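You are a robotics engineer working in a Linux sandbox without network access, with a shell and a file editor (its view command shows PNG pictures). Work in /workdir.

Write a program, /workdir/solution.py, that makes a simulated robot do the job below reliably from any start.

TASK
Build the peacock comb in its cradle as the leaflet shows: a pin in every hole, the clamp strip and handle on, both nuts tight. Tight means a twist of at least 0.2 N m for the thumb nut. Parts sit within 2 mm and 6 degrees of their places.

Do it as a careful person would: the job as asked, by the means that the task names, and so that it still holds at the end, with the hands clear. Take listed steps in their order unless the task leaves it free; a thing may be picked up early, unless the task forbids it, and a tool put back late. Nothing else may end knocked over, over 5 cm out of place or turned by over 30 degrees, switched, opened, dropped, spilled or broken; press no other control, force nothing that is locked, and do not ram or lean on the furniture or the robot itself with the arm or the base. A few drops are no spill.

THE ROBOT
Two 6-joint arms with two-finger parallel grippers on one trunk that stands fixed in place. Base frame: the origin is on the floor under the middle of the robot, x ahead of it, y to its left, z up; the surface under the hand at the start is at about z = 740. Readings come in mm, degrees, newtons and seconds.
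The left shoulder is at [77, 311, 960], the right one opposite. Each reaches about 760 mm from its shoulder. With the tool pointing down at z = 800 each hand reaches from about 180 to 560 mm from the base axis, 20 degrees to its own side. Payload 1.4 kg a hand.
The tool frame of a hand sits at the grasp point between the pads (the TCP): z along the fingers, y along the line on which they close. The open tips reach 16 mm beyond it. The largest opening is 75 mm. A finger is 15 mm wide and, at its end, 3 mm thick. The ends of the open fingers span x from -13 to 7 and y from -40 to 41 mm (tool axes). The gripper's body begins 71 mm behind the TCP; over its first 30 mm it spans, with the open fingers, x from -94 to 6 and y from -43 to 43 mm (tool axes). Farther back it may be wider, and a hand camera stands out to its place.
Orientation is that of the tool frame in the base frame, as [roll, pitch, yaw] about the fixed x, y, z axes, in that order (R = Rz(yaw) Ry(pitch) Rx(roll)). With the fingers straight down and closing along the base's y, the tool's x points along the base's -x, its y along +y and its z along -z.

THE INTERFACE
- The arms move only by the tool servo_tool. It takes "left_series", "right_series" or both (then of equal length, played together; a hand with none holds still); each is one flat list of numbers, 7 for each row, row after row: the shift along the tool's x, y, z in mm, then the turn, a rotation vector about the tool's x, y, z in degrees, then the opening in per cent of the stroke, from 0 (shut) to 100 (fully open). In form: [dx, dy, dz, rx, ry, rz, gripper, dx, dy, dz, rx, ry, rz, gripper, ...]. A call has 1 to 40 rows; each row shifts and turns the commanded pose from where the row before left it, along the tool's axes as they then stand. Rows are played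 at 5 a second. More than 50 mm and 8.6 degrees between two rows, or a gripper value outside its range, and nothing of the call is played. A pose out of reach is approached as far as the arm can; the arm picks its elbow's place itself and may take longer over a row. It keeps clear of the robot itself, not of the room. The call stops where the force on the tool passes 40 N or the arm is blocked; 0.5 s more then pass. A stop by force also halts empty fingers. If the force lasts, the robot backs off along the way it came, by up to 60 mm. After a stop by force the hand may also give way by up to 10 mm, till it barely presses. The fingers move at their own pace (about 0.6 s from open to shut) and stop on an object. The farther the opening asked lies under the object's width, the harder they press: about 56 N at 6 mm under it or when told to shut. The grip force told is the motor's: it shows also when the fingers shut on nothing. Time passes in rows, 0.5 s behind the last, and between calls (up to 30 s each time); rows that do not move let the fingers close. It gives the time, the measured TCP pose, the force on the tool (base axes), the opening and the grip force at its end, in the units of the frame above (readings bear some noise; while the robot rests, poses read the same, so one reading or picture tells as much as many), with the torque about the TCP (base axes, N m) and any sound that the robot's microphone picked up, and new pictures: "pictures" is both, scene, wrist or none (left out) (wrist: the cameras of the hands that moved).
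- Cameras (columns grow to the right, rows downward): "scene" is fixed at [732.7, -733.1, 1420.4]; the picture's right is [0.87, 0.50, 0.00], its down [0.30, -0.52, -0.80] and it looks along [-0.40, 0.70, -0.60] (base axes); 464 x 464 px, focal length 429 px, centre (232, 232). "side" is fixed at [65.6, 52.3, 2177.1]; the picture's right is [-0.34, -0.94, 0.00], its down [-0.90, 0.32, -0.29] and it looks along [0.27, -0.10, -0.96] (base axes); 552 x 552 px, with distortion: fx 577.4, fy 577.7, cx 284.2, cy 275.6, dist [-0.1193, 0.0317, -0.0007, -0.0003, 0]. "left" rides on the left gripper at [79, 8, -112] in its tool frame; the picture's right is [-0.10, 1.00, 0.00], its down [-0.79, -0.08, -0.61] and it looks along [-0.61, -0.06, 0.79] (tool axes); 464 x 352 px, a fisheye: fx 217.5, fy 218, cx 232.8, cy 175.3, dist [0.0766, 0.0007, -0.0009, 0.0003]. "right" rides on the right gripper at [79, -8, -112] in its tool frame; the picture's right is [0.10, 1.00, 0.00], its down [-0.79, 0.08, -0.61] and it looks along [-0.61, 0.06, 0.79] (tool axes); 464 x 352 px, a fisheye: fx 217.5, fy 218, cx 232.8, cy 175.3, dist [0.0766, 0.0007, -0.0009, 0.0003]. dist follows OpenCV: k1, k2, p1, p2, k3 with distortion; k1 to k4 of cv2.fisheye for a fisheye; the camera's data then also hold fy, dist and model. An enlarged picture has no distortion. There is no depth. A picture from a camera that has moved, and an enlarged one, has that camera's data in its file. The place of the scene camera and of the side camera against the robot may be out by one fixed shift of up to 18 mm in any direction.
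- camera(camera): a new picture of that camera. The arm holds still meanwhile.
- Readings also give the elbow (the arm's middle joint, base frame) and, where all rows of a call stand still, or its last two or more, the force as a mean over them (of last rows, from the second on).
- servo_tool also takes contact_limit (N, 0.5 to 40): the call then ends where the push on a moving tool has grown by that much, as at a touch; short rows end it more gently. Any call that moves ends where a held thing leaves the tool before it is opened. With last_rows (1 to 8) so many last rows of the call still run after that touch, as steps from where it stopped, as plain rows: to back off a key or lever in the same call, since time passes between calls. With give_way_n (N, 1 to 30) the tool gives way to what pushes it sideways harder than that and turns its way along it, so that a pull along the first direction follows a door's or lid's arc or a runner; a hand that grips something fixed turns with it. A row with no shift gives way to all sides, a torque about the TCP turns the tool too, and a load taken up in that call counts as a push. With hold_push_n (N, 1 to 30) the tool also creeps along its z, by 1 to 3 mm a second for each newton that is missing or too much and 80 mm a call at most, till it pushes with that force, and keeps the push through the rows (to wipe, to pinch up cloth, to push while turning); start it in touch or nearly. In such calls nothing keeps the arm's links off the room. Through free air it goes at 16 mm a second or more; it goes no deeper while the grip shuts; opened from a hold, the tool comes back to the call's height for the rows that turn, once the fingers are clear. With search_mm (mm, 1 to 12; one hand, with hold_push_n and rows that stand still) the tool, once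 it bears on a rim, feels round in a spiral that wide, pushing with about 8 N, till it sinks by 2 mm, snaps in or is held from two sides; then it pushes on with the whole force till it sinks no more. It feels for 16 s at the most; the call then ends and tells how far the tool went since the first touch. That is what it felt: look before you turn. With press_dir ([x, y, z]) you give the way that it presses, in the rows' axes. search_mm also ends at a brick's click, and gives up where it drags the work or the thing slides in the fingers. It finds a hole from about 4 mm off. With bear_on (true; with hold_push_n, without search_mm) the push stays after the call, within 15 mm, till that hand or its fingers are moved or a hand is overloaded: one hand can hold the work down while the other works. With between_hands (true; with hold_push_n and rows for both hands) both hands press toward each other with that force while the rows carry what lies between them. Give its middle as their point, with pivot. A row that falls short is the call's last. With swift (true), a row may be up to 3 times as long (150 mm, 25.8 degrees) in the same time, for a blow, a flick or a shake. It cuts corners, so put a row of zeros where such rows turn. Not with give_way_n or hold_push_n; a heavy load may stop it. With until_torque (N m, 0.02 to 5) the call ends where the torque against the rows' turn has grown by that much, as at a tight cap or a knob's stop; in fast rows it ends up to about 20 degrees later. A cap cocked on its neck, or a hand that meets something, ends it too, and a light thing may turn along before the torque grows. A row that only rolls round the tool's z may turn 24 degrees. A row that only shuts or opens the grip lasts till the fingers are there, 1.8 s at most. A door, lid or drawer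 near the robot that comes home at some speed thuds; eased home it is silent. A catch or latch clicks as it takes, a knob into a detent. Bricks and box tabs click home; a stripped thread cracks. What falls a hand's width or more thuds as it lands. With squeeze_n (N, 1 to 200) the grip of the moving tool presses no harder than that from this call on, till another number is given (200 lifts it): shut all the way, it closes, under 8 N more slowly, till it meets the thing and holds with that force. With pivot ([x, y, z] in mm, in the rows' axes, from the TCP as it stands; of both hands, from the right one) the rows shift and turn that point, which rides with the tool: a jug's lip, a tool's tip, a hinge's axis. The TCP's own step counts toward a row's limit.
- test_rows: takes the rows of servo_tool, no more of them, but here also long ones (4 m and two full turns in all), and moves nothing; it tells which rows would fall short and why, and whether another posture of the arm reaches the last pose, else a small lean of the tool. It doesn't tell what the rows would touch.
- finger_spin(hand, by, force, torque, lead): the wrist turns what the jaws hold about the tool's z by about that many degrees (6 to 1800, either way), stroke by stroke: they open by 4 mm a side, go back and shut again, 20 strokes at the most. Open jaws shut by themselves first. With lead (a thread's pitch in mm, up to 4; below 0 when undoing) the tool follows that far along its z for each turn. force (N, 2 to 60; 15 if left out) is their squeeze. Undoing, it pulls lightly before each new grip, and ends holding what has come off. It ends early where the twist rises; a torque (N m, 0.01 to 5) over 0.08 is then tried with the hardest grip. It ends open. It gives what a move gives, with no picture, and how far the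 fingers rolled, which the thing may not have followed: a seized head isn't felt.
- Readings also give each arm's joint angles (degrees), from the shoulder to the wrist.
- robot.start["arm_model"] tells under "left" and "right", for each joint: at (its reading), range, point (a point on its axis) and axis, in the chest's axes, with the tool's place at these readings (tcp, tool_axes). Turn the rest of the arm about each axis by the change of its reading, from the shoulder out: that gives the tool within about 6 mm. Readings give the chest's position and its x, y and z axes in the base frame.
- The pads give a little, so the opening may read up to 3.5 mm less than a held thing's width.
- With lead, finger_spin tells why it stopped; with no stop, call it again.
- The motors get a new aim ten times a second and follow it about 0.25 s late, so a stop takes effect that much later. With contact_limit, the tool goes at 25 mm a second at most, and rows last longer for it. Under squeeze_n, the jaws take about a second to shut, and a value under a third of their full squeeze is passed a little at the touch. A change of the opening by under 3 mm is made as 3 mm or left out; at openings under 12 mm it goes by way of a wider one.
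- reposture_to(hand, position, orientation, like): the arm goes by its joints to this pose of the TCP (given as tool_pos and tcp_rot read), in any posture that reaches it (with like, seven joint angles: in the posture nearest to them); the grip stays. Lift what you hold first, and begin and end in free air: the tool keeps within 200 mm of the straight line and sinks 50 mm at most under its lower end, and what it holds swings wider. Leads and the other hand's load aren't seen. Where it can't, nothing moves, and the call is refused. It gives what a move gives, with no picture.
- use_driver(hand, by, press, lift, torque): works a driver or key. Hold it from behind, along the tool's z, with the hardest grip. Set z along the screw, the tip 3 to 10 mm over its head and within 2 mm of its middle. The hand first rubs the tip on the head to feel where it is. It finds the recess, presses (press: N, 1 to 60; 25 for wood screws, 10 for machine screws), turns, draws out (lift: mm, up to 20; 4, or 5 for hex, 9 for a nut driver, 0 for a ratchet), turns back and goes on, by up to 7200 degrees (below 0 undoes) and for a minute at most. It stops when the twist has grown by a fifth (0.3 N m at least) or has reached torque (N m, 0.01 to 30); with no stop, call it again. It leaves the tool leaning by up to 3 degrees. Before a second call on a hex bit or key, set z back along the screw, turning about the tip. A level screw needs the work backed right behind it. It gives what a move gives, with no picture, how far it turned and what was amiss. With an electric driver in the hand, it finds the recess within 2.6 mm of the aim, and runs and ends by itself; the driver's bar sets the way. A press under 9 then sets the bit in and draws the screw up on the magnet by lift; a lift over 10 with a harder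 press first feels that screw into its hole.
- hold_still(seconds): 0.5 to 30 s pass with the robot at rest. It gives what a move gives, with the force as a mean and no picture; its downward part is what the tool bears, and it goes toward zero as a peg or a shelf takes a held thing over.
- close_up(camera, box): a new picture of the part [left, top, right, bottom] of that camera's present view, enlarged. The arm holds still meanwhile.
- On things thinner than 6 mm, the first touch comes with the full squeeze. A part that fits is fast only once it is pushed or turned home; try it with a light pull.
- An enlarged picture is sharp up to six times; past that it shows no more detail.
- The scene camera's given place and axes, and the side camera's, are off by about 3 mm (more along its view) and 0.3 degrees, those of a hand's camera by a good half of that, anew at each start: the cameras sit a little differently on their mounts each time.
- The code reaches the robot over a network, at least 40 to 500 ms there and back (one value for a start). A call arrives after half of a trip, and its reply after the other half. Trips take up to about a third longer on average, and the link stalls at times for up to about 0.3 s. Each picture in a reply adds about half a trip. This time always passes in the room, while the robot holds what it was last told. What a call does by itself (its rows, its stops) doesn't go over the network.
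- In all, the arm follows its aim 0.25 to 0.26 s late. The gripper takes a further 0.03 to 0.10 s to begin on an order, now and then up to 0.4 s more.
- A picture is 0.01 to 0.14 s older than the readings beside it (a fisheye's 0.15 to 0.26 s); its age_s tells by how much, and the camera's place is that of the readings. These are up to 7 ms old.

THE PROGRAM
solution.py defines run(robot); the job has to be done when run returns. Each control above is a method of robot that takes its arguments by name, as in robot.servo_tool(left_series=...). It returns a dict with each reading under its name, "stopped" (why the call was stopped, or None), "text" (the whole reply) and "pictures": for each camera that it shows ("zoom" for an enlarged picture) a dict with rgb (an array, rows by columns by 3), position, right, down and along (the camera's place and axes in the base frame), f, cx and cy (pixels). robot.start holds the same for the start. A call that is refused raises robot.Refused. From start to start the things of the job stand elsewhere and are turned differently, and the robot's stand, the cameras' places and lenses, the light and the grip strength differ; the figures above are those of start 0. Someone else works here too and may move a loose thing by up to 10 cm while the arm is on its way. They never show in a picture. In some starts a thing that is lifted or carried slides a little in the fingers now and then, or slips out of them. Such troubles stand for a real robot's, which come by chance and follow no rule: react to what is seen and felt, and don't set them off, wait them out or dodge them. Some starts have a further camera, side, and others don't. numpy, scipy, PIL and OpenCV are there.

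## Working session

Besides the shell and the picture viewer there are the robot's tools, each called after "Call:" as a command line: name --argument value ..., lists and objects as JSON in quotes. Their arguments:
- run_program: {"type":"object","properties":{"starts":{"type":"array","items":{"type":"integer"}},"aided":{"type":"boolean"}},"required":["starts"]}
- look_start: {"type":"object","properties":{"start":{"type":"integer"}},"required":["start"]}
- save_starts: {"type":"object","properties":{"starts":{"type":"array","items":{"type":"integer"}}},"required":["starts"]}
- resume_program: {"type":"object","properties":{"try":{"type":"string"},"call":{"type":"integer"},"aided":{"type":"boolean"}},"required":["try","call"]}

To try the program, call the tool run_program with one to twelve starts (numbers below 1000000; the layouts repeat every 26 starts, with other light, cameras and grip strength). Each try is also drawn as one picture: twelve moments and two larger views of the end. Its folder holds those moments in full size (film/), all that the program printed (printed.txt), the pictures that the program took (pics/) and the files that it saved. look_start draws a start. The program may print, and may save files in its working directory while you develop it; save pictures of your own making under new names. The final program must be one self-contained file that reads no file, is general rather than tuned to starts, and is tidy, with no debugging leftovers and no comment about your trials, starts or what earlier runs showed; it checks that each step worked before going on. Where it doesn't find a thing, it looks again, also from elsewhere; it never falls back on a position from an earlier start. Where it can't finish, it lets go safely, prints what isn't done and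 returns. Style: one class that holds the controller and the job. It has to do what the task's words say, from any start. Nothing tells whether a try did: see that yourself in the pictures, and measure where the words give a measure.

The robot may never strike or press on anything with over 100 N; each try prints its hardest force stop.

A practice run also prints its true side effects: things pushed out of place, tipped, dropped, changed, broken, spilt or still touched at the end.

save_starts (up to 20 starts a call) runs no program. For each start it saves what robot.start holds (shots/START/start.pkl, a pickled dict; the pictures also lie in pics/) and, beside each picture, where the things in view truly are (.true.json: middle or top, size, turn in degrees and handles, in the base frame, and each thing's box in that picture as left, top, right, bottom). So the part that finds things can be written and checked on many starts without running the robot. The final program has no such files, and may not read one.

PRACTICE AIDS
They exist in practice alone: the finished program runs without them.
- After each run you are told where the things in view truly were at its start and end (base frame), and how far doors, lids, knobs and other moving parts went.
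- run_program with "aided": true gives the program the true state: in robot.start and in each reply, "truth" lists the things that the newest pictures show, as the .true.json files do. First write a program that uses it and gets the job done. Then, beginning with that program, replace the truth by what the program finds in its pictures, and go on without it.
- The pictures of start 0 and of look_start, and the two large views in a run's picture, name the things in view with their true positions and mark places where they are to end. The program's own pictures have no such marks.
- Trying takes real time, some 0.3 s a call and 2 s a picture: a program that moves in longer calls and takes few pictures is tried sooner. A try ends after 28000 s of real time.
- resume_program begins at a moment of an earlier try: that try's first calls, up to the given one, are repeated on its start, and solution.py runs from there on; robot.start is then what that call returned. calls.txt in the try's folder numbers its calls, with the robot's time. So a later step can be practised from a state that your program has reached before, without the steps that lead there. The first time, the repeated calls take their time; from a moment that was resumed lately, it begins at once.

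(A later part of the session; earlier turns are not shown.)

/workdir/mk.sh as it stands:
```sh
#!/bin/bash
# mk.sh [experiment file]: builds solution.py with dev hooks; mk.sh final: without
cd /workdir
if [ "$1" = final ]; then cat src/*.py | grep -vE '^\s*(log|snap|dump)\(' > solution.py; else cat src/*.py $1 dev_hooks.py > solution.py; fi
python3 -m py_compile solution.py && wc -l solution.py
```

```bash
cd /workdir && sed -n 1,330p src/f_job.py
```

```text
    # ------------------------------------------------------------ planning

    def room(self, hand, T, gap, *left_out):
        """How far the hand and its load stay from everything else at this pose."""
        scene = self.scene(hand.load, *left_out)
        least = clearance(hand_shape(round(gap)), T, scene)
        return clearance(hand.load.kind.body, T @ hand.grip, scene, least) if hand.load else least

    def apart(self, hand, q, other_q):
        """The distance between the two arms."""
        return cdist(skeleton(hand.chain, q), skeleton(self.other(hand).chain, other_q)).min()

    def strain(self, hand, T):
        """A cost that grows toward the ends of the arm's reach and where something has gone wrong."""
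        q = self.solve(hand, T, 4)
        if q is None:
            return np.inf
        spare = np.minimum(q - hand.chain.limits[:, 0], hand.chain.limits[:, 1] - q)
        costs = np.r_[max(0, 75 - q[2]) / 15, np.maximum(0, 20 - spare) / 10, (q[4] - 90) / 50, q[5] / 90]
        return costs @ costs + sum(2 * np.exp(-np.sum((q - bad) ** 2) / 20 ** 2) for bad in hand.troubles)

    def way_off(self, hand, thing, P, hold):
        """The room on the freest way off from a hold, and that way: upward, or backward from under something."""
        T, best = P @ hold, (-np.inf, None)
        for back in (0, 2):
            out = unit(way_out(T) - back * unit(T[:3, 2] * (1, 1, 0)))
            rooms = [self.room(hand, frame(out * way) @ T, thing.opening, thing) - lies_low(P) * way / 15 for way in (0, 13, 26, 40)]
            if lies_low(P):
                rooms += [3 + clearance(thing.kind.body, frame(out * 30 + Z * lift) @ P, [(COMB, np.eye(4))]) for lift in (0, 20)]
            best = max(best, (min(rooms), out), key=lambda pair: pair[0])
            if best[0] >= min(4, rooms[0]) or not lies_low(P):
                break
        return best

    def easiest(self, hand, thing, choices, hold, most):
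        """Of some (cost, pose) pairs for a thing, the one where the hand holds it best, with the whole cost."""
        corners, rated = hand_shape(thing.opening).points, []
        for cost, P in choices:
            points = at(P @ hold, corners)
            if cost < most and (P @ hold)[2, 2] < -0.15 and (points[:, 2] - ground(points) > 0.15 * (14 - corners[:, 2])).all():
                rated.append((cost + self.strain(hand, frame(way_out(P @ hold) * 35) @ P @ hold), P))
        best = (most, None)
        for cost, P in sorted(rated, key=lambda pair: pair[0]):
            if cost >= best[0]:
                break
            room = self.way_off(hand, thing, P, hold)[0]
            cost += (max(0, 4 - room) / 3) ** 2
            if room > 0.5 and cost < best[0] and self.solve(hand, P @ hold, 4) is not None:
                best = (cost, P)
        return best

    def plan(self, thing, pose, grips, goals, most=30.0):
        """The hand and the hold that take a thing from a pose to one of the (cost, pose) goals most easily."""
        best = SimpleNamespace(cost=most, hand=None)
        starts = [(0, pose @ frame(R=R)) for R in thing.kind.turns]
        for (cost, hold), hand in product(sorted(grips, key=lambda pair: pair[0]), self.hands):
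            first, start = self.easiest(hand, thing, starts, hold, best.cost - cost)
            if start is not None:
                last, goal = self.easiest(hand, thing, goals, hold, best.cost - cost - first)
                if goal is not None:
                    best = SimpleNamespace(cost=cost + first + last, hand=hand, hold=hold, start=start, goal=goal)
        return best if best.hand else None

    def plan_direct(self, thing, pose, goal):
        return self.plan(thing, pose, thing.kind.grips, [(0, goal @ frame(R=R)) for R in thing.kind.turns])

    def free_places(self, thing, goal, lays, onward=True):
        """Poses in which a thing may be let go over the board, each with a cost for the way on from there."""
        kind, places = thing.kind, []
        for (x, y), lay in product(LAY_BYS, lays):
            place = np.array([x, y, BOARD_TOP])
            rest = lying(kind, lay, place)
            if clearance(kind.body, rest, [(COMB, np.eye(4))] + self.scenery(thing)[1:]) < 19:
                continue
            way = self.plan_direct(thing, rest, goal) if onward else SimpleNamespace(cost=(y / 200) ** 2)
            if way:
                places += [(way.cost + (tilt / 12) ** 2, lying(kind, lay @ R @ spin(Y * tilt), place + Z))
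                           for R in kind.turns[::2 if kind.round else 1] for tilt in kind.leeway]
        return places

    def plan_detour(self, thing, goal, most):
        """A way to lay a thing down anew, where it cannot well go to its goal as it lies."""
        kind = thing.kind
        for rank, lays in enumerate(kind.lays):
            way = self.plan(thing, thing.pose, kind.spare_grips, self.free_places(thing, goal, lays, not rank), most - 30 * bool(rank))
            if way:
                return way
        return None

    def find_way(self, thing, goal):
        """The way on for a thing, and whether it ends at the goal; in a tight spot the jaws open less."""
        for thing.opening in thing.kind.openings:
            direct = self.plan_direct(thing, thing.pose, goal)
            detour = None if direct and direct.cost <= 5 else self.plan_detour(thing, goal, direct.cost - 3 if direct else 60)
            if direct or detour:
                break
        return detour or direct, not detour

    def route(self, hand, goal, gap=None):
        """Postures on the lowest way to a pose that keeps clear of everything."""
        last = self.solve(hand, goal)
        if last is None:
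            raise Unfinished('a place is out of reach')
        ends = [(hand.q, self.pose(hand)), (last, goal)]
        best = (-np.inf, None)
        for k in range(12):
            level = min(T[2, 3] for _, T in ends) + 20 * k
            up, down = ([q] + (self.line(hand, frame(Z * (level - T[2, 3])) @ T, start=q) if level > T[2, 3] + 1 else []) for q, T in ends)
            over = swing(up[-1], down[-1], 3.0 * max(0, k - 5))
            room = min(min(self.room(hand, true_pose(hand, q, hand.slack)[0], max(hand.gap, gap or 0)),
                           8 + trunk_room(hand.chain, q)) for q in over)
            if room > best[0]:
                best = (room, up[1:] + over + down[-2::-1])
            if room > 12:
                break
        log('   travel room %.1f' % best[0])
        return best[1]

    def travel(self, hand, goal, gap=None, picture=False):
        """Takes the tool to a pose; the other arm makes way if it has to."""
        other = self.other(hand)
        for crowded in (False, True):
            path = self.route(hand, goal, gap)
            if crowded or min(self.apart(hand, q, other.q) for q in path) < min(130, self.apart(hand, hand.q, other.q) - 5):
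                self.park(other)
            if self.play(hand, path, gap, picture):
                return
            if self.reply['stopped']:
                break
        raise Unfinished(f'the {hand.name} arm was stopped on its way')

    # ------------------------------------------------------------ getting ready

    def park(self, hand):
        self.play(hand, self.route(hand, hand.to_kit @ frame((290, 440 * hand.side, 1000), lean(10 * hand.side, 15))))

    def go_look(self, hand, point, heading, pitch, picture=False):
        """Takes an open hand to a point to look from; where that strains the arm, it stays nearer and leans out."""
        poses = [frame(point + Y * hand.side * 25 * k, lean(heading, pitch + 4 * k)) for k in range(6)]
        self.travel(hand, next((T for T in poses if self.strain(hand, T) < 5), poses[-1]), STROKE, picture)

    def calibrate(self, hand):
        """Finds the hand against the kit, and its camera against its fingers."""
        for point, pitch in (((-130, 120 * hand.side, 940), 15), ((-150, 30 * hand.side, 880), 5)):
            self.go_look(hand, point, self.heading(hand, point), pitch, True)
        if not self.look(hand).sure:
            raise Unfinished(f'the {hand.name} camera does not show the kit')
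        views = [self.zoom(hand, at(self.pose(hand), [(7, y, 16), (-15, y, 0), (7, y, -10)])) for y in (hand.gap / 2, -hand.gap / 2)]
        T = self.pose(hand)
        for view in views:
            view.pose, view.hidden, view.faith = T @ hand.eye, [], 75
        fingers = shape(finger_solids(hand.gap, (FINGER_END, FINGER_ROOT)))
        seen = fit(views, fingers, T, spread(2, 0.17), views[0].pose[:3, 3], self.scene(), 5, (36, 12, 4))
        log('fingers', between(np.eye(4), inv(T) @ seen.pose, np.zeros(3)), seen.found)
        hand.eye = inv(seen.pose) @ T @ hand.eye
        hand.error[30:36] += between(np.eye(4), inv(T) @ seen.pose, np.zeros(3))
        hand.view = None

    def stand_by(self, hand, point):
        """Puts a free hand where its camera sees the point from its own side, clear of the other arm."""
        for distance, heading in product((350, 400, 450), (45, 60, 75)):
            R = lean(-heading * hand.side, 38)
            T = frame(point - R @ (hand.eye[:3, 3] + distance * unit(np.array([-0.4, 0, 1]))), R)
            q = self.solve(hand, T)
            if q is not None and self.apart(hand, q, self.other(hand).q) > 145:
                if np.linalg.norm(self.pose(hand)[:3, 3] - T[:3, 3]) > 70:
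                    self.travel(hand, T, STROKE, True)
                return

    # ------------------------------------------------------------ finding the parts

    def close_views(self, hands, points):
        views = [view for view in (self.zoom(hand, points) for hand in hands) if view]
        for view in views:
            view.faith = 25
        return views

    def measure(self, hands, thing, cov, pivot=None):
        """Finds a thing anew near the place where it should be; tells whether it shows there."""
        kind, scene = thing.kind, self.scene(thing)
        views = self.close_views(hands, at(thing.pose, kind.body.marks))
        seen = fit_part(views, kind, thing.pose, cov, scene, pivot)
        if seen.merit < WELL_SEEN and thing.loose:
            wide = cov + spread((3, 3, 3 if len(views) > 1 else 0.3), 3) + spread(0, 5 if kind.round else (0, 7, 0), thing.pose[:3, :3])
            other = fit_part(views, kind, thing.pose, wide, scene, pivot, (70, 30, 10, 4))
            log('   wide', other.pose[:3, 3], 'merit %.2f for %.2f' % (other.merit, seen.merit))
            seen = other if other.merit > 1.25 * seen.merit else seen
        log('   measure', kind.name, seen.pose[:3, 3], seen.pose[:3, 2], 'moved', between(thing.pose, seen.pose, thing.pose[:3, 3]), 'found %.2f n %d' % (seen.found, seen.count), len(views), 'merit %.2f' % seen.merit)
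        snap(kind.name, views, [(kind.body, seen.pose), (KIT, np.eye(4))], self.scenery(thing))
        if seen.found > BARELY_SEEN:
            thing.pose = seen.pose
        return seen.found > BARELY_SEEN

    def confirm(self, hands, thing, cov):
        if not self.measure(hands, thing, cov):
            thing.last, thing.pose = thing.pose, None
            raise Unfinished(f'the {thing.kind.name} is not where it was')

    def recheck(self, hand, thing, cov):
        """Finds a thing anew from nearer by, unless the kit hides it from there."""
        if len(outline(self.look(hand), thing.kind.body, thing.pose, self.scene(thing), 1).points) > 15:
            self.confirm([hand], thing, cov)

    def examine(self, thing, guesses):
        """Takes a thing as found at the best of some guesses, each a few poses close together; a miss there counts against it."""
        kind = thing.kind
        for poses in guesses:
            poses = [T @ frame(Y * shift) for T in poses for shift in kind.shifts]
            views = self.close_views(self.hands, np.concatenate([at(T, kind.body.points) for T in poses]))
            seen = fit_any(views, kind, poses, self.scene())
            seen.merit *= 0.75 ** sum(np.linalg.norm(at(seen.pose, kind.middle) - at(T, kind.middle)) < 10 for T in thing.misses)
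            log('   examine', kind.name, poses[0][:3, 3], '->', seen.pose[:3, 3], seen.pose[:3, 2], 'merit %.2f found %.2f n %d' % (seen.merit, seen.found, seen.count))
            snap(kind.name, views, [(kind.body, seen.pose)], self.scene())
            if seen.merit > thing.merit:
                thing.merit, thing.guess = seen.merit, seen.pose
            if thing.merit > CLEARLY_SEEN:
                break
        if thing.merit > WELL_SEEN:
            thing.pose = thing.guess

    def survey(self, wanted, goal, first):
        """Finds all parts that lie loose, going from one lookout to the next till the wanted one is found."""
        for thing in self.things:
            thing.merit = 0.0
            if thing.loose and thing.pose is not None and lies_low(thing.pose):
                thing.last, thing.pose = thing.pose, None
        for (x, y, z), heading, pitch in LOOKOUTS[first:] + LOOKOUTS[:first]:
            for hand in self.hands:
                self.go_look(hand, (x, y * hand.side, z), heading * hand.side, pitch)
            views = [self.look(hand) for hand in self.hands]
            for thing in self.things:
                if thing.pose is None and thing.last is not None:
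                    self.examine(thing, [[thing.last]] + [[goal]] * (thing is wanted))
            for thing in self.things:
                if thing.pose is None:
                    places = [spot for view in views for spot in spots(view, self.scene(), thing.kind, 6 if thing.kind.round else 2)]
                    self.examine(thing, [rest_poses(thing.kind, spot) for spot in distinct(places)])
            if wanted.pose is not None:
                return
        if wanted.merit < BARELY_SEEN:
            raise Unfinished(f'the {wanted.kind.name} is nowhere to be seen')
        wanted.pose = wanted.guess

    # ------------------------------------------------------------ taking and placing

    def watch_load(self, hand):
        """Measures, with both hands' cameras, how the load sits between the fingers."""
        self.look(hand)
        T = self.pose(hand)
        if not self.measure([hand, self.other(hand)], hand.load, spread((1.5, 0.7, 1.5), (1.5, 3, 1.5), T[:3, :3]), at(T, PAD)):
            self.carry(hand)
            raise Unfinished(f'the {hand.load.kind.name} does not show in the fingers')
        hand.grip = inv(self.pose(hand)) @ hand.load.pose
        log('   grip', hand.grip[:3, 3], hand.grip[:3, 2])

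    def hover(self, hand, entry, height):
        """The pose from which the shoulder alone sinks the tool by this height to the entry pose."""
        q = self.posture(hand, entry)[0]
        J = true_pose(hand, q, hand.slack)[1]
        q = q + np.eye(6)[1] * height / J[2, 1]
        return true_pose(hand, q, hand.slack)[0], J[:, 1]

    def sink(self, hand, depth):
        J = true_pose(hand, hand.q, hand.slack)[1]
        count = int(depth / 3) + 1
        self.play(hand, [hand.q - np.eye(6)[1] * depth / J[2, 1] * (k + 1) / count for k in range(count)], picture=True, free=False)

    def rise(self, hand, height, picture=False):
        self.play(hand, self.line(hand, frame(Z * height) @ self.pose(hand), 8), picture=picture, free=False)

    def close_on(self, hand, G, width):
        """Brings the open jaws exactly to a pose and shuts them; tells whether they hold something of this width."""
        weigh = demands(G, at(G, PAD), 1.2, 1.2, 2)
        for allowed in (2, 3, 4):
            if self.trim(hand, G, weigh) < allowed:
                self.play(hand, gap=0)
                return -4 < hand.gap - width < 2.5
            self.play(hand, self.line(hand, frame(way_out(G) * 8) @ G))
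            self.play(hand, self.line(hand, G, 4))
        return False

    def close_in(self, hand, thing, hold, out, distance, picture=False):
        """Takes the open jaws a step nearer to their hold, and away again if something is in the way."""
        T, drag = frame(out * distance) @ thing.pose @ hold, hand.drag.copy()
        self.play(hand, self.line(hand, T, 15 if distance > 10 else 5), picture=picture)
        if np.linalg.norm(self.pose(hand)[:3, 3] - T[:3, 3]) > 7:
            hand.drag = drag
            self.back_off(hand, thing.opening, out)
            raise Unfinished(f'the fingers do not get to the {thing.kind.name}')

    def take(self, thing, way):
        hand, kind = way.hand, thing.kind
        thing.pose = way.start
        thing.misses.append(thing.pose)
        out, racked = self.way_off(hand, thing, thing.pose, way.hold)[1], not lies_low(thing.pose)
        self.travel(hand, frame(out * 40) @ thing.pose @ way.hold, thing.opening, True)
        self.recheck(hand, thing, self.doubt(hand) + (spread((1, 1, 0.3), 0.3) if racked else spread((1.5, 1.5, 0.5), 1.5)))
        self.close_in(hand, thing, way.hold, out, 28)
        self.close_in(hand, thing, way.hold, out, 16, True)
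        self.recheck(hand, thing, spread((0.7, 0.7, 0.4), 0.4))
        self.close_in(hand, thing, way.hold, out, 1)
        thing.last = thing.pose
        if not self.close_on(hand, thing.pose @ way.hold, kind.width):
            thing.pose = None
            self.back_off(hand, thing.opening, out)
            raise Unfinished(f'the fingers missed the {kind.name}')
        thing.misses.pop()
        self.look(hand)
        hand.load, hand.grip = thing, inv(self.pose(hand)) @ thing.pose
        log('   grip', hand.grip[:3, 3], hand.grip[:3, 2])
        self.play(hand, self.line(hand, frame(Z * (kind.entry + 14 - thing.pose[2, 3]) if racked else out * 28) @ self.pose(hand), 8), free=False)

    def line_up(self, hand, entry):
        """Brings the load just over its entry pose, so that sinking takes it there."""
        for _ in range(6):
            G, slide = self.hover(hand, entry @ inv(hand.grip), 6)
            leads = at(G @ hand.grip, hand.load.kind.leads)
            weigh = demands(G, leads, 0.8, 2.5, 2.5, slide[:3] + np.cross(slide[3:] * DEG, leads.mean(0) - G[:3, 3]))
            miss = np.linalg.norm(weigh @ between(self.pose(hand), G, G[:3, 3]))
            log('   miss', miss)
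            if miss < 1.4:
                return
            before = hand.q
            self.trim(hand, G, weigh)
            if hand.q is before:
                return
            self.watch_load(hand)

    def offset(self, thing, goal):
        """How far a thing's leading points lie beside and above those of its goal, and its tilt against it."""
```

```bash
cd /workdir && sed -n 331,604p src/f_job.py
```

```text
        goal = max((goal @ frame(R=R) for R in thing.kind.turns), key=lambda T: T[:3, 0] @ thing.pose[:3, 0])
        off = at(thing.pose, thing.kind.leads) - at(goal, thing.kind.leads)
        return np.linalg.norm(off[:, :2], axis=1).max(), off[:, 2].max(), np.arccos(min(1, thing.pose[2, 2])) / DEG

    def sits(self, thing, goal):
        beside, above, tilt = self.offset(thing, goal)
        log('   sits', beside, above, tilt)
        return beside < 3 and abs(above) < 2 and tilt < 5

    def start_in(self, hand, entry, goal):
        """Sinks the load from over its entry pose, and farther if it only rubs; tells whether it has entered."""
        thing = hand.load
        for depth in (8, 18):
            self.sink(hand, thing.pose[2, 3] - max(entry[2, 3] - depth, goal[2, 3] + 9 - depth))
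            self.watch_load(hand)
            beside, above, _ = self.offset(thing, entry)
            log('   entered', beside, above)
            if beside > 2.5 or above < -2.5:
                return beside < 2.5
        return False

    def insert(self, hand, goal):
        """Starts the load into its hole or onto its studs, and lowers it home."""
        thing = hand.load
        entry = frame(Z * (thing.kind.entry - goal[2, 3])) @ goal
        self.travel(hand, frame(Z * 15) @ entry @ inv(hand.grip), picture=True)
        self.stand_by(self.other(hand), np.r_[goal[:2, 3], 835])
        for _ in range(5):
            self.watch_load(hand)
            self.line_up(hand, entry)
            if self.start_in(hand, entry, goal):
                self.play(hand, self.line(hand, goal @ inv(hand.grip), 4), picture=True, free=False)
                self.watch_load(hand)
                if self.offset(thing, goal)[1] < max(4, 0.4 * (entry[2, 3] - goal[2, 3])):
                    return
            self.rise(hand, entry[2, 3] + 14 - at(thing.pose, thing.kind.leads * (1, 1, 0))[:, 2].min(), True)
        raise Unfinished(f'the {thing.kind.name} does not go in')

    def back_off(self, hand, gap, out=None):
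        self.play(hand, gap=gap)
        T = self.pose(hand)
        self.play(hand, self.line(hand, frame(40 * (way_out(T) if out is None else out)) @ T), picture=True)

    def let_go(self, hand):
        thing, hand.load = hand.load, None
        self.back_off(hand, thing.opening)

    def lay_down(self, hand, place):
        """Lets the load go just over the board; it is then to be found anew."""
        thing = hand.load
        self.travel(hand, frame(Z * 20) @ place @ inv(hand.grip), picture=True)
        with suppress(Unfinished):
            self.watch_load(hand)
        G = place @ inv(hand.grip)
        self.play(hand, self.line(hand, frame(Z * 3) @ G, 5))
        self.sink(hand, max(1, at(thing.pose, thing.kind.body.points)[:, 2].min() - BOARD_TOP))
        self.let_go(hand)
        thing.last, thing.pose = None, None

    def push_out(self, thing):
        """Pushes a small part that lies under a rack out behind it, with the lower finger of open jaws."""
        x, y, _ = at(thing.pose, thing.kind.middle)
        if not thing.kind.round or abs(x - RACK_X) > 32:
            return
        tips = [np.array([reach, y, BOARD_TOP + height]) for reach, height in ((x - 45, 16), (x - 20, 8), (RACK_X + 35, 8))]
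        for hand, side in product(self.hands, (1, -1)):
            R = lean(0, 62) @ spin(-Z * 90 * side)
            poses = [frame(tip - R @ (0, side * STROKE / 2, 16), R) for tip in tips]
            if all(self.strain(hand, T) < 5 and self.room(hand, T, STROKE, thing) > 3 for T in poses):
                log('PUSH', hand.name, side, x, y)
                self.travel(hand, poses[0], STROKE, True)
                for T in poses[1:] + poses[1::-1]:
                    self.play(hand, self.line(hand, T, 6), picture=True)
                return

    def recover(self, goal):
        """Frees both hands after a mishap."""
        for hand in self.hands:
            if hand.load:
                thing = hand.load
                self.rise(hand, np.clip(thing.kind.entry + 14 - thing.pose[2, 3], 5, 70))
                places = self.free_places(thing, goal, [lay for lays in thing.kind.lays for lay in lays], False)
                places += [(10, thing.last)] * int(lies_low(thing.last))
                place = self.easiest(hand, thing, places, inv(hand.grip), 60.0)[1]
                if place is None:
                    self.let_go(hand)
                    thing.pose = None
                else:
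                    self.lay_down(hand, place)
            elif hand.gap < 1:
                self.back_off(hand, PINS.openings[0])

    def mount(self, thing, goal):
        """Puts a part in its place, with fresh tries after a mishap."""
        reason, lookout = f'the {thing.kind.name} does not stay in its place', 0
        for _ in range(8):
            if thing.pose is None:
                self.survey(thing, goal, lookout)
            if self.sits(thing, goal):
                thing.loose = False
                dump(self)
                return
            way, direct = self.find_way(thing, goal)
            if way is None:
                reason, lookout = f'the {thing.kind.name} lies where no hand can take it', (lookout + 1) % len(LOOKOUTS)
                with suppress(Unfinished):
                    self.push_out(thing)
                thing.last, thing.pose = None, None
                continue
            log('PLAN', thing.kind.name, 'direct' if direct else 'DETOUR', way.hand.name, way.cost, thing.opening, (way.start @ way.hold)[:3, 2], (way.goal @ way.hold)[:3, 2], way.goal[:3, 3])
            try:
                self.take(thing, way)
                if direct:
                    self.insert(way.hand, way.goal)
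                    self.let_go(way.hand)
                    self.confirm(self.hands, thing, spread((1, 1, 2), 1))
                else:
                    self.lay_down(way.hand, way.goal)
            except Unfinished as mishap:
                reason = mishap
                log('MISHAP', mishap)
                way.hand.troubles.append(way.hand.q)
                self.recover(goal)
        raise Unfinished(reason)

    # ------------------------------------------------------------ turning the nuts

    def sweep(self, hand, nut):
        """The widest run of holds round a nut, in the order of tightening; the fingertips stay well over its seat."""
        place = frame(nut.pose[:3, 3])
        middle, best = self.heading(hand, nut.pose[:3, 3]), (-20.0, None)
        for pitch in range(16, 47, 6):
            holds = [grip(Z * 11, PAD, middle - k * NUT_STEP, pitch) for k in range(-13, 14)]
            costs = np.array([self.strain(hand, place @ hold) + 100 * (self.room(hand, place @ hold, NUT_CLEAR, nut) < 1.5) for hold in holds])
            for count in range(18, 6, -1):
                for k in range(len(holds) - count + 1):
                    score = count * NUT_STEP / 20 - costs[k:k + count].max() - ((pitch - 20) / 12) ** 2
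                    if score > best[0]:
                        best = (score, holds[k:k + count])
        if best[1] is None:
            raise Unfinished('no hand can turn the thumb nut')
        log('SWEEP', hand.name, best[0], len(best[1]), best[1][0][:3, 2])
        return best[1]

    def through(self, hand, poses):
        path = [hand.q]
        for T in poses:
            path.append(self.posture(hand, T, path[-1])[0])
        return path[1:]

    def stroke(self, hand, nut, holds, most, twist):
        """Turns a nut by one grip, feeling the twist on the way; tells whether it takes the given one at the end."""
        if not self.close_on(hand, frame(nut.pose[:3, 3]) @ holds[0], NUTS.width):
            self.back_off(hand, NUT_CLEAR)
            raise Unfinished('the fingers do not get hold of the thumb nut')
        start, running = self.pose(hand), nut.pose[2, 3] > NUT_SEAT + 1.2
        axis, count, pace = at(start, PAD), min(len(holds) - 1, int(most / NUT_STEP) + 1), 9 if running else 1
        step = -NUT_STEP * np.array([0, 0, 2 * THREAD_PITCH / 360, 0, 0, 1])
        poses = [nudge(step * (k + 1), axis) @ start for k in range(count)]
        felt = [0.0]
        for k in range(0, count, pace):
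            ran = self.play(hand, self.through(hand, poses[k:k + pace]), free=False)
            moment = self.reply[hand.name + '_moment'][2]
            if running or not nut.idle:
                nut.idle.append(moment)
            felt.append((felt[-1] + 2 * (moment - np.median(nut.idle))) / 3)
            slipping = np.linalg.norm((at(self.pose(hand), PAD) - axis)[:2]) > 3.2
            if not ran or slipping or felt[-1] > twist or sum(t > twist * 0.6 for t in felt) > 7:
                break
        by = -between(start, self.pose(hand), axis)[5]
        log('STROKE', hand.name[0], round(by), np.array(felt[1:]), 'z %.2f' % nut.pose[2, 3])
        self.play(hand, gap=NUT_CLEAR)
        nut.pose = frame(-Z * by / 360 * THREAD_PITCH) @ nut.pose
        place = frame(nut.pose[:3, 3])
        self.play(hand, self.through(hand, [place @ hold for hold in holds[max(0, round(by / NUT_STEP) - 1)::-1]]), picture=True)
        return max(felt[-4:]) > 0.85 * twist

    def turn_down(self, hand, nut, height, twist):
        """Turns a nut down to a height, or till it takes a twist above that of running free; tells whether it does.

        Its height is reckoned from the turns, and corrected where the camera shows that it does not follow them."""
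        holds = self.sweep(hand, nut)
        G = frame(nut.pose[:3, 3]) @ holds[0]
        self.travel(hand, frame(Z * 25) @ G, NUT_CLEAR, True)
        self.play(hand, self.line(hand, G, 5), picture=True)
        for _ in range(60):
            reckoned = nut.pose = frame((0, STUD_Y * hand.side, nut.pose[2, 3]))
            self.measure([hand], nut, spread((0.5, 0.5, 0.4), 0.5))
            x, y, z = (nut.pose - reckoned)[:3, 3]
            log('   seen z %.2f' % z)
            nut.pose = frame((x, y, 0.35 * (z - np.clip(z, -SIGHT_PLAY, SIGHT_PLAY)))) @ reckoned
            left = (nut.pose[2, 3] - height) / THREAD_PITCH * 360
            if left < 20 or self.stroke(hand, nut, holds, left, twist):
                self.back_off(hand, NUT_CLEAR)
                return left >= 20
        self.back_off(hand, NUT_CLEAR)
        raise Unfinished('a thumb nut does not run down its stud')

    def screw(self, hand, nut, height, twist):
        """Turns a nut down, with fresh tries from other postures after a mishap."""
        for _ in range(2):
            with suppress(Unfinished):
                return self.turn_down(hand, nut, height, twist)
            log('MISHAP screw')
            hand.troubles.append(hand.q)
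            hand.astray = True
        return self.turn_down(hand, nut, height, twist)

    def tighten(self, hand, nut):
        if not self.screw(hand, nut, NUT_SEAT - 3, TIGHT):
            raise Unfinished('a thumb nut does not get tight')
        if nut.pose[2, 3] > NUT_SEAT + 2:
            raise Unfinished('a thumb nut binds above its seat')

    # ------------------------------------------------------------ the job

    def nearest(self, kind, goal):
        loose = [t for t in self.things if t.kind is kind and t.loose]
        return min(loose, key=lambda t: np.inf if t.pose is None else abs(t.pose[1, 3] - goal[1, 3]))

    def get_ready(self):
        for hand in self.hands:
            self.park(hand)
        if not any(self.find_kit(name) for name in ('scene', 'side', 'scene') if name in self.robot.start['pictures']):
            raise Unfinished('the kit is nowhere to be seen')
        for hand in self.hands:
            self.calibrate(hand)
            self.stand_by(hand, Z * HANDLE_SEAT)

    def put_pins(self):
        for hole in NEAR_ROW + FAR_ROW:
            goal = frame((*hole, BAR_TOP))
            self.mount(self.nearest(PINS, goal), goal)

    def put_strip(self):
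        self.mount(self.nearest(STRIPS, np.eye(4)), frame(Z * STRIP_SEAT))

    def put_handle(self):
        self.mount(self.nearest(HANDLES, np.eye(4)), frame(Z * HANDLE_SEAT))

    def put_nuts(self):
        """The strip rocks on the outer pins, so the first nut waits just over its seat till the second bears."""
        for hand, height in zip(self.hands, (NUT_SEAT + 0.25, NUT_SEAT - 2)):
            goal = frame((0, STUD_Y * hand.side, THREAD_TOP))
            hand.nut = self.nearest(NUTS, goal)
            self.mount(hand.nut, goal)
            hand.nut.pose = goal
            self.screw(hand, hand.nut, height, SNUG)

    def tighten_nuts(self):
        """Goes over both nuts in turn, three times, since a nut may catch for a moment before it is tight."""
        for hand in self.hands * 3:
            self.tighten(hand, hand.nut)

    def build(self):
        steps = [('finding the kit', self.get_ready), ('the pins', self.put_pins), ('the clamp strip', self.put_strip),
                 ('the handle', self.put_handle), ('the thumb nuts', self.put_nuts), ('tightening the nuts', self.tighten_nuts)]
        try:
            while steps:
                steps[0][1]()
                steps.pop(0)
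                dump(self)
            print('The comb is built and both nuts are tight.')
        except (Unfinished, self.robot.Refused) as reason:
            print(f'Not done: {", ".join(name for name, _ in steps)} ({reason}).')
        with suppress(Unfinished, self.robot.Refused):
            self.recover(np.eye(4))
        for hand in self.hands:
            with suppress(Unfinished, self.robot.Refused):
                self.park(hand)


def run(robot):
    CombBuilder(robot).build()
```

```bash
cd /workdir && sed -i 's/if np.linalg.norm(self.pose(hand)\[:3, 3\] - T\[:3, 3\]) > 7:/if np.linalg.norm(self.pose(hand)[:3, 3] - T[:3, 3]) > 8:/' src/f_job.py && grep -n "> 8:" src/f_job.py && ./mk.sh final && cp solution.py old/final_055.py && grep -nE "log\(|snap\(|dump\(|truth|open\(" solution.py; sed -n 150,162p src/b_kit.py; sed -n 1,32p src/c_vision.py; python3 -m pyflakes solution.py 2>&1 | head
```

```text
286:        if np.linalg.norm(self.pose(hand)[:3, 3] - T[:3, 3]) > 8:
1596 solution.py
416:    brass = np.log((profile[..., 1] + 6) / (profile[..., 2] + 6)) + np.maximum(0, profile[..., 1] - 225) / 40
529:    r, g, b = np.moveaxis(np.log(sample(view.smooth, pixels) + 6), 2, 0)
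       for p in (0, 15, 30) for side in (1, -1) for r in range(45, 90, 7) for d in (6, 11)],
    spare_grips=[((d - 6) / 4 + (p / 30) ** 2, grip(Z * GRIP_HEIGHT, (0, 0, d), -90, p, r))
                 for p in (-12, 0, 15, 30) for r in range(-140, 141, 10) for d in (6, 11)],
    lays=([spin(Z * a) for a in (-30, 0, 30)], tilted((90, 2))), leeway=(0, 6, -6, 12, -12))
NUTS = SimpleNamespace(
    name='thumb nut', body=NUT, material=BRASS, middle=Z * 9, size=(24, 24),
    rests=tilted((0, 1), (25, 6), (50, 10), (90, 12), (135, 6), (180, 1)), lifts=(0,), shifts=(0,), stray=(3.7, 10),
    weight=0.42, width=25.6, openings=(42, 31), turns=ALL_ROUND, round=True, entry=STUD_TOP, leads=np.zeros((1, 3)),
    grips=[(((p - 22) / 12) ** 2, grip(Z * 10, PAD, 0, p)) for p in range(16, 66, 6)],
    spare_grips=[(d / 2, grip(Z * 10, PAD + Z * d, 0, p)) for p in range(-178, 180, 8) for d in (0, 2.5)],
    lays=(tilted((0, 1)), tilted((45, 4)), tilted((90, 4))), leeway=(0, 8, -8, 16, -16, 24, -24))


# ---------------------------------------------------------------- pictures

def make_view(picture):
    """A picture with its lens; its pose is the camera's as read, in the base frame."""
    axes = np.array([picture['right'], picture['down'], picture['along']], float).T
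    rgb = np.asarray(picture['rgb'])[:, :, :3].astype(np.float32)
    return SimpleNamespace(
        rgb=rgb, smooth=cv2.GaussianBlur(rgb, (0, 0), 0.6), maps={},
        pose=frame(picture['position'], Rotation.from_matrix(axes).as_matrix()),
        f=np.array([picture['f'], picture.get('fy', picture['f'])], float),
        centre=np.array([picture['cx'], picture['cy']], float) - 0.5,
        lens=picture.get('model'), dist=picture.get('dist'), size=np.array(rgb.shape[1::-1]), faith=150, hidden=[])


def project(view, points):
    """Pixels of points; those behind the camera land far outside the picture."""
    x, y, z = np.moveaxis((points - view.pose[:3, 3]) @ view.pose[:3, :3], -1, 0)
    r = np.hypot(x, y) + 1e-9
    if view.lens == 'fisheye':
        k = view.dist
        t = np.arctan2(r, z)
        seen = t < 1.0
        scale = t * (1 + t * t * (k[0] + t * t * (k[1] + t * t * (k[2] + t * t * k[3])))) / r
        x, y = x * scale, y * scale
    else:
        seen = z > r * (0.8 if view.lens else 0.2)
        z = np.where(seen, z, 1e9)
        x, y = x / z, y / z
        if view.lens:
            k1, k2, p1, p2, k3 = view.dist
            s = x * x + y * y
            scale = 1 + s * (k1 + s * (k2 + s * k3))
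python3.13: No module named pyflakes
```

Call:
run_program --starts '[204,206,209,211,212,217,218,220,225,229]'

```text
start 204: the program ran to its end; ended at 1975 s after 957 calls; force stops 0; side effects: none; picture: runs/055_start204/film.png
truly, at the start (base frame, mm): comb pin middle [531.0, 330.0, 788.0], turned -90.0 degrees; comb pin middle [531.0, 372.0, 788.0], turned -90.0 degrees; comb pin middle [531.0, 414.0, 788.0], turned -90.0 degrees; comb pin middle [531.0, 456.0, 788.0], turned -90.0 degrees; comb pin middle [531.0, -70.0, 788.0], turned -90.0 degrees; comb pin middle [531.0, -112.0, 788.0], turned -90.0 degrees; comb pin middle [531.0, -154.0, 788.0], turned -90.0 degrees; comb pin middle [531.0, -196.0, 788.0], turned -90.0 degrees; clamp strip middle [406.0, 330.0, 765.0], turned -90.0 degrees; comb handle middle [402.0, -204.0, 775.0], turned 108.0 degrees; thumb nut middle [473.0, 462.0, 760.0], turned 35.0 degrees; thumb nut middle [480.0, -213.0, 760.0], turned -125.0 degrees
truly, at the end (base frame, mm): comb pin middle [501.0, 207.0, 790.0], turned -105.0 degrees; comb pin middle [500.0, 163.0, 790.0], turned -119.0 degrees; comb pin middle [522.0, 141.0, 790.0], turned -120.0 degrees; comb pin middle [523.0, 185.0, 790.0], turned -120.0 degrees; comb pin middle [500.0, 119.0, 790.0], turned -72.0 degrees; comb pin middle [500.0, 75.0, 790.0], turned -75.0 degrees; comb pin middle [521.0, 53.0, 790.0], turned -46.0 degrees; comb pin middle [522.0, 97.0, 790.0], turned -45.0 degrees; clamp strip middle [511.0, 129.0, 825.0], turned 90.0 degrees; comb handle middle [512.0, 130.0, 851.0], turned 90.0 degrees; thumb nut middle [512.0, 238.0, 839.0], turned -40.0 degrees; thumb nut middle [510.0, 22.0, 839.0], turned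 146.0 degrees; comb bar middle [511.0, 130.0, 821.0], turned -90.0 degrees; kit board middle [481.0, 130.0, 773.0], turned -90.0 degrees
The comb is built and both nuts are tight.

start 206: the program ran to its end; ended at 1494 s after 780 calls; force stops 0; side effects: none; picture: runs/055_start206/film.png
truly, at the start (base frame, mm): comb pin middle [531.0, 230.0, 788.0], turned -90.0 degrees; comb pin middle [531.0, 272.0, 788.0], turned -90.0 degrees; comb pin middle [531.0, 314.0, 788.0], turned -90.0 degrees; comb pin middle [531.0, 356.0, 788.0], turned -90.0 degrees; comb pin middle [531.0, -170.0, 788.0], turned -90.0 degrees; comb pin middle [531.0, -212.0, 788.0], turned -90.0 degrees; comb pin middle [531.0, -254.0, 788.0], turned -90.0 degrees; comb pin middle [531.0, -296.0, 788.0], turned -90.0 degrees; clamp strip middle [406.0, 230.0, 765.0], turned -90.0 degrees; comb handle middle [359.0, -246.0, 775.0], turned 112.0 degrees; thumb nut middle [503.0, -131.0, 760.0], turned -30.0 degrees; thumb nut middle [342.0, 27.0, 760.0], turned 90.0 degrees
truly, at the end (base frame, mm): comb pin middle [501.0, 108.0, 790.0], turned -105.0 degrees; comb pin middle [500.0, 64.0, 790.0], turned -120.0 degrees; comb pin middle [522.0, 41.0, 790.0], turned -120.0 degrees; comb pin middle [522.0, 86.0, 790.0], turned -120.0 degrees; comb pin middle [500.0, 20.0, 790.0], turned -75.0 degrees; comb pin middle [500.0, -24.0, 790.0], turned -75.0 degrees; comb pin middle [522.0, -46.0, 790.0], turned -76.0 degrees; comb pin middle [522.0, -2.0, 790.0], turned -61.0 degrees; clamp strip middle [511.0, 30.0, 825.0], turned -90.0 degrees; comb handle middle [511.0, 31.0, 851.0], turned -90.0 degrees; thumb nut middle [511.0, -78.0, 839.0], turned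 -121.0 degrees; thumb nut middle [512.0, 138.0, 839.0], turned 51.0 degrees
The comb is built and both nuts are tight.

start 209: the program ran to its end; ended at 1635 s after 804 calls; force stops 0; side effects: none; picture: runs/055_start209/film.png
truly, at the start (base frame, mm): comb pin middle [531.0, 180.0, 788.0], turned -90.0 degrees; comb pin middle [531.0, 222.0, 788.0], turned -90.0 degrees; comb pin middle [531.0, 264.0, 788.0], turned -90.0 degrees; comb pin middle [531.0, 306.0, 788.0], turned -90.0 degrees; comb pin middle [531.0, -220.0, 788.0], turned -90.0 degrees; comb pin middle [531.0, -262.0, 788.0], turned -90.0 degrees; comb pin middle [531.0, -304.0, 788.0], turned -90.0 degrees; comb pin middle [531.0, -346.0, 788.0], turned -90.0 degrees; clamp strip middle [406.0, 180.0, 765.0], turned -90.0 degrees; comb handle middle [450.0, -450.0, 760.0], turned -8.0 degrees; thumb nut middle [336.0, 202.0, 760.0], turned 86.0 degrees; thumb nut middle [495.0, -203.0, 760.0], turned -40.0 degrees
truly, at the end (base frame, mm): comb pin middle [501.0, 57.0, 790.0], turned -106.0 degrees; comb pin middle [500.0, 13.0, 790.0], turned -105.0 degrees; comb pin middle [522.0, -9.0, 790.0], turned -120.0 degrees; comb pin middle [522.0, 35.0, 790.0], turned -120.0 degrees; comb pin middle [500.0, -31.0, 790.0], turned -75.0 degrees; comb pin middle [499.0, -75.0, 790.0], turned -61.0 degrees; comb pin middle [522.0, -97.0, 790.0], turned -76.0 degrees; comb pin middle [522.0, -53.0, 790.0], turned -61.0 degrees; clamp strip middle [511.0, -20.0, 825.0], turned -90.0 degrees; comb handle middle [511.0, -20.0, 851.0], turned 90.0 degrees; thumb nut middle [511.0, 88.0, 839.0], turned 24.0 degrees; thumb nut middle [510.0, -128.0, 839.0], turned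 -131.0 degrees
The comb is built and both nuts are tight.

start 211: the program ran to its end; ended at 1535 s after 803 calls; force stops 0; side effects: none; picture: runs/055_start211/film.png
truly, at the start (base frame, mm): comb pin middle [531.0, 230.0, 788.0], turned -90.0 degrees; comb pin middle [531.0, 272.0, 788.0], turned -90.0 degrees; comb pin middle [531.0, 314.0, 788.0], turned -90.0 degrees; comb pin middle [531.0, 356.0, 788.0], turned -90.0 degrees; comb pin middle [531.0, -170.0, 788.0], turned -90.0 degrees; comb pin middle [531.0, -212.0, 788.0], turned -90.0 degrees; comb pin middle [531.0, -254.0, 788.0], turned -90.0 degrees; comb pin middle [531.0, -296.0, 788.0], turned -90.0 degrees; clamp strip middle [406.0, 230.0, 765.0], turned -90.0 degrees; comb handle middle [436.0, -325.0, 770.0], turned -90.0 degrees; thumb nut middle [337.0, -124.0, 760.0], turned -175.0 degrees; thumb nut middle [348.0, 260.0, 760.0], turned -52.0 degrees
truly, at the end (base frame, mm): comb pin middle [500.0, 108.0, 790.0], turned -105.0 degrees; comb pin middle [500.0, 64.0, 790.0], turned -120.0 degrees; comb pin middle [522.0, 42.0, 790.0], turned -120.0 degrees; comb pin middle [522.0, 85.0, 790.0], turned -120.0 degrees; comb pin middle [500.0, 20.0, 790.0], turned -73.0 degrees; comb pin middle [500.0, -24.0, 790.0], turned -74.0 degrees; comb pin middle [522.0, -46.0, 790.0], turned -74.0 degrees; comb pin middle [522.0, -2.0, 790.0], turned -60.0 degrees; clamp strip middle [511.0, 30.0, 825.0], turned -90.0 degrees; comb handle middle [511.0, 31.0, 851.0], turned 90.0 degrees; thumb nut middle [510.0, -78.0, 839.0], turned 78.0 degrees; thumb nut middle [512.0, 138.0, 839.0], turned -110.0 degrees
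The comb is built and both nuts are tight.

start 212: the program ran to its end; ended at 1590 s after 819 calls; force stops 0; side effects: none; picture: runs/055_start212/film.png
truly, at the start (base frame, mm): comb pin middle [531.0, 180.0, 788.0], turned -90.0 degrees; comb pin middle [531.0, 222.0, 788.0], turned -90.0 degrees; comb pin middle [531.0, 264.0, 788.0], turned -90.0 degrees; comb pin middle [531.0, 306.0, 788.0], turned -90.0 degrees; comb pin middle [531.0, -220.0, 788.0], turned -90.0 degrees; comb pin middle [531.0, -262.0, 788.0], turned -90.0 degrees; comb pin middle [531.0, -304.0, 788.0], turned -90.0 degrees; comb pin middle [531.0, -346.0, 788.0], turned -90.0 degrees; clamp strip middle [406.0, 180.0, 765.0], turned -90.0 degrees; comb handle middle [406.0, -220.0, 775.0], turned -90.0 degrees; thumb nut middle [466.0, -125.0, 760.0], turned 28.0 degrees; thumb nut middle [321.0, -119.0, 752.0], turned 163.0 degrees; comb bar middle [511.0, -20.0, 821.0], turned -90.0 degrees; kit board middle [481.0, -20.0, 773.0], turned -90.0 degrees
truly, at the end (base frame, mm): comb pin middle [500.0, 58.0, 790.0], turned -105.0 degrees; comb pin middle [500.0, 13.0, 790.0], turned -105.0 degrees; comb pin middle [522.0, -9.0, 790.0], turned -120.0 degrees; comb pin middle [522.0, 35.0, 790.0], turned -120.0 degrees; comb pin middle [500.0, -31.0, 790.0], turned -76.0 degrees; comb pin middle [500.0, -74.0, 790.0], turned -61.0 degrees; comb pin middle [522.0, -97.0, 790.0], turned -76.0 degrees; comb pin middle [522.0, -53.0, 790.0], turned -61.0 degrees; clamp strip middle [511.0, -19.0, 825.0], turned -90.0 degrees; comb handle middle [511.0, -19.0, 851.0], turned -90.0 degrees; thumb nut middle [510.0, -127.0, 839.0], turned -38.0 degrees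; thumb nut middle [512.0, 89.0, 839.0], turned -21.0 degrees
The comb is built and both nuts are tight.

start 217: the program ran to its end; ended at 1792 s after 803 calls; force stops 0; side effects: none; picture: runs/055_start217/film.png
truly, at the start (base frame, mm): comb pin middle [531.0, 280.0, 788.0], turned -90.0 degrees; comb pin middle [531.0, 322.0, 788.0], turned -90.0 degrees; comb pin middle [531.0, 364.0, 788.0], turned -90.0 degrees; comb pin middle [531.0, 406.0, 788.0], turned -90.0 degrees; comb pin middle [531.0, -120.0, 788.0], turned -90.0 degrees; comb pin middle [531.0, -162.0, 788.0], turned -90.0 degrees; comb pin middle [531.0, -204.0, 788.0], turned -90.0 degrees; comb pin middle [531.0, -246.0, 788.0], turned -90.0 degrees; clamp strip middle [406.0, 280.0, 765.0], turned -90.0 degrees; comb handle middle [445.0, -235.0, 775.0], turned -87.0 degrees; thumb nut middle [336.0, 314.0, 760.0], turned -117.0 degrees; thumb nut middle [317.0, 79.0, 747.0], turned -85.0 degrees; comb bar middle [511.0, 80.0, 821.0], turned -90.0 degrees; kit board middle [481.0, 80.0, 773.0], turned -90.0 degrees
truly, at the end (base frame, mm): comb pin middle [500.0, 157.0, 790.0], turned -105.0 degrees; comb pin middle [500.0, 113.0, 790.0], turned -119.0 degrees; comb pin middle [522.0, 91.0, 790.0], turned -120.0 degrees; comb pin middle [522.0, 135.0, 790.0], turned -120.0 degrees; comb pin middle [500.0, 69.0, 790.0], turned -60.0 degrees; comb pin middle [500.0, 25.0, 790.0], turned -75.0 degrees; comb pin middle [522.0, 3.0, 790.0], turned -90.0 degrees; comb pin middle [522.0, 47.0, 790.0], turned -60.0 degrees; clamp strip middle [511.0, 80.0, 825.0], turned -90.0 degrees; comb handle middle [511.0, 80.0, 851.0], turned -90.0 degrees; thumb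 nut middle [510.0, -28.0, 839.0], turned 93.0 degrees; thumb nut middle [511.0, 188.0, 839.0], turned -147.0 degrees
The comb is built and both nuts are tight.

start 218: the program ran to its end; ended at 1887 s after 793 calls; force stops 0; side effects: none; picture: runs/055_start218/film.png
truly, at the start (base frame, mm): comb pin middle [531.0, 280.0, 788.0], turned -90.0 degrees; comb pin middle [531.0, 322.0, 788.0], turned -90.0 degrees; comb pin middle [531.0, 364.0, 788.0], turned -90.0 degrees; comb pin middle [531.0, 406.0, 788.0], turned -90.0 degrees; comb pin middle [531.0, -120.0, 788.0], turned -90.0 degrees; comb pin middle [531.0, -162.0, 788.0], turned -90.0 degrees; comb pin middle [531.0, -204.0, 788.0], turned -90.0 degrees; comb pin middle [531.0, -246.0, 788.0], turned -90.0 degrees; clamp strip middle [406.0, 280.0, 765.0], turned -90.0 degrees; comb handle middle [375.0, -164.0, 775.0], turned 115.0 degrees; thumb nut middle [347.0, 178.0, 760.0], turned 144.0 degrees; thumb nut middle [493.0, -215.0, 760.0], turned -157.0 degrees; comb bar middle [511.0, 80.0, 821.0], turned -90.0 degrees; kit board middle [481.0, 80.0, 773.0], turned -90.0 degrees
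truly, at the end (base frame, mm): comb pin middle [501.0, 156.0, 790.0], turned -104.0 degrees; comb pin middle [500.0, 112.0, 790.0], turned -119.0 degrees; comb pin middle [522.0, 91.0, 790.0], turned -120.0 degrees; comb pin middle [522.0, 134.0, 790.0], turned -134.0 degrees; comb pin middle [500.0, 69.0, 790.0], turned -60.0 degrees; comb pin middle [500.0, 25.0, 790.0], turned -75.0 degrees; comb pin middle [522.0, 3.0, 790.0], turned -90.0 degrees; comb pin middle [522.0, 47.0, 790.0], turned -46.0 degrees; clamp strip middle [511.0, 79.0, 825.0], turned -90.0 degrees; comb handle middle [512.0, 79.0, 851.0], turned 90.0 degrees; thumb nut middle [512.0, 188.0, 839.0], turned 99.0 degrees; thumb nut middle [510.0, -28.0, 839.0], turned 130.0 degrees
The comb is built and both nuts are tight.

start 220: the program ran to its end; ended at 1550 s after 818 calls; force stops 0; side effects: none; picture: runs/055_start220/film.png
truly, at the start (base frame, mm): comb pin middle [531.0, 130.0, 788.0], turned -90.0 degrees; comb pin middle [531.0, 172.0, 788.0], turned -90.0 degrees; comb pin middle [531.0, 214.0, 788.0], turned -90.0 degrees; comb pin middle [531.0, 256.0, 788.0], turned -90.0 degrees; comb pin middle [531.0, -270.0, 788.0], turned -90.0 degrees; comb pin middle [531.0, -312.0, 788.0], turned -90.0 degrees; comb pin middle [531.0, -354.0, 788.0], turned -90.0 degrees; comb pin middle [531.0, -396.0, 788.0], turned -90.0 degrees; clamp strip middle [406.0, 130.0, 765.0], turned -90.0 degrees; comb handle middle [357.0, -167.0, 775.0], turned -77.0 degrees; thumb nut middle [449.0, -214.0, 760.0], turned 48.0 degrees; thumb nut middle [318.0, 78.0, 749.0], turned 31.0 degrees; comb bar middle [511.0, -70.0, 821.0], turned -90.0 degrees; kit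 board middle [481.0, -70.0, 773.0], turned -90.0 degrees
truly, at the end (base frame, mm): comb pin middle [500.0, 7.0, 790.0], turned -105.0 degrees; comb pin middle [500.0, -37.0, 790.0], turned -105.0 degrees; comb pin middle [522.0, -59.0, 790.0], turned -119.0 degrees; comb pin middle [522.0, -15.0, 790.0], turned -120.0 degrees; comb pin middle [500.0, -81.0, 790.0], turned -60.0 degrees; comb pin middle [500.0, -125.0, 790.0], turned -75.0 degrees; comb pin middle [522.0, -147.0, 790.0], turned -61.0 degrees; comb pin middle [522.0, -103.0, 790.0], turned -61.0 degrees; clamp strip middle [512.0, -70.0, 825.0], turned -90.0 degrees; comb handle middle [512.0, -70.0, 851.0], turned -90.0 degrees; thumb nut middle [511.0, -178.0, 839.0], turned -49.0 degrees; thumb nut middle [512.0, 38.0, 839.0], turned -35.0 degrees
The comb is built and both nuts are tight.

start 225: the program ran to its end; ended at 1839 s after 884 calls; force stops 0; side effects: none; picture: runs/055_start225/film.png
truly, at the start (base frame, mm): comb pin middle [531.0, 130.0, 788.0], turned -90.0 degrees; comb pin middle [531.0, 172.0, 788.0], turned -90.0 degrees; comb pin middle [531.0, 214.0, 788.0], turned -90.0 degrees; comb pin middle [531.0, 256.0, 788.0], turned -90.0 degrees; comb pin middle [531.0, -270.0, 788.0], turned -90.0 degrees; comb pin middle [531.0, -312.0, 788.0], turned -90.0 degrees; comb pin middle [531.0, -354.0, 788.0], turned -90.0 degrees; comb pin middle [531.0, -396.0, 788.0], turned -90.0 degrees; clamp strip middle [406.0, 130.0, 765.0], turned -90.0 degrees; comb handle middle [302.0, -217.0, 751.0], turned 91.0 degrees; thumb nut middle [358.0, -14.0, 760.0], turned -8.0 degrees; thumb nut middle [465.0, -136.0, 760.0], turned 36.0 degrees
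truly, at the end (base frame, mm): comb pin middle [501.0, 7.0, 790.0], turned -107.0 degrees; comb pin middle [500.0, -37.0, 790.0], turned -106.0 degrees; comb pin middle [500.0, -81.0, 790.0], turned -61.0 degrees; comb pin middle [500.0, -125.0, 790.0], turned -60.0 degrees; clamp strip middle [512.0, -69.0, 825.0], turned -90.0 degrees; comb handle middle [511.0, -70.0, 851.0], turned -90.0 degrees; thumb nut middle [512.0, 38.0, 839.0], turned -50.0 degrees; thumb nut middle [510.0, -178.0, 839.0], turned -67.0 degrees
The comb is built and both nuts are tight.

start 229: the program ran to its end; ended at 1658 s after 841 calls; force stops 0; side effects: none; picture: runs/055_start229/film.png
truly, at the start (base frame, mm): comb pin middle [531.0, 230.0, 788.0], turned -90.0 degrees; comb pin middle [531.0, 272.0, 788.0], turned -90.0 degrees; comb pin middle [531.0, 314.0, 788.0], turned -90.0 degrees; comb pin middle [531.0, 356.0, 788.0], turned -90.0 degrees; comb pin middle [531.0, -170.0, 788.0], turned -90.0 degrees; comb pin middle [531.0, -212.0, 788.0], turned -90.0 degrees; comb pin middle [531.0, -254.0, 788.0], turned -90.0 degrees; comb pin middle [531.0, -296.0, 788.0], turned -90.0 degrees; clamp strip middle [406.0, 230.0, 765.0], turned -90.0 degrees; comb handle middle [493.0, -380.0, 770.0], turned -22.0 degrees; thumb nut middle [460.0, -204.0, 760.0], turned -24.0 degrees; thumb nut middle [317.0, 107.0, 747.0], turned 40.0 degrees; comb bar middle [511.0, 30.0, 821.0], turned -90.0 degrees; kit board middle [481.0, 30.0, 773.0], turned -90.0 degrees
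truly, at the end (base frame, mm): comb pin middle [501.0, 108.0, 790.0], turned -105.0 degrees; comb pin middle [501.0, 63.0, 790.0], turned -120.0 degrees; comb pin middle [522.0, 41.0, 790.0], turned -120.0 degrees; comb pin middle [522.0, 85.0, 790.0], turned -120.0 degrees; comb pin middle [500.0, 20.0, 790.0], turned -60.0 degrees; comb pin middle [500.0, -24.0, 790.0], turned -76.0 degrees; comb pin middle [521.0, -47.0, 790.0], turned -76.0 degrees; comb pin middle [522.0, -3.0, 790.0], turned -61.0 degrees; clamp strip middle [511.0, 31.0, 825.0], turned -90.0 degrees; comb handle middle [511.0, 31.0, 851.0], turned 90.0 degrees; thumb nut middle [510.0, -78.0, 839.0], turned -112.0 degrees; thumb nut middle [512.0, 138.0, 839.0], turned -33.0 degrees
The comb is built and both nuts are tight.
```

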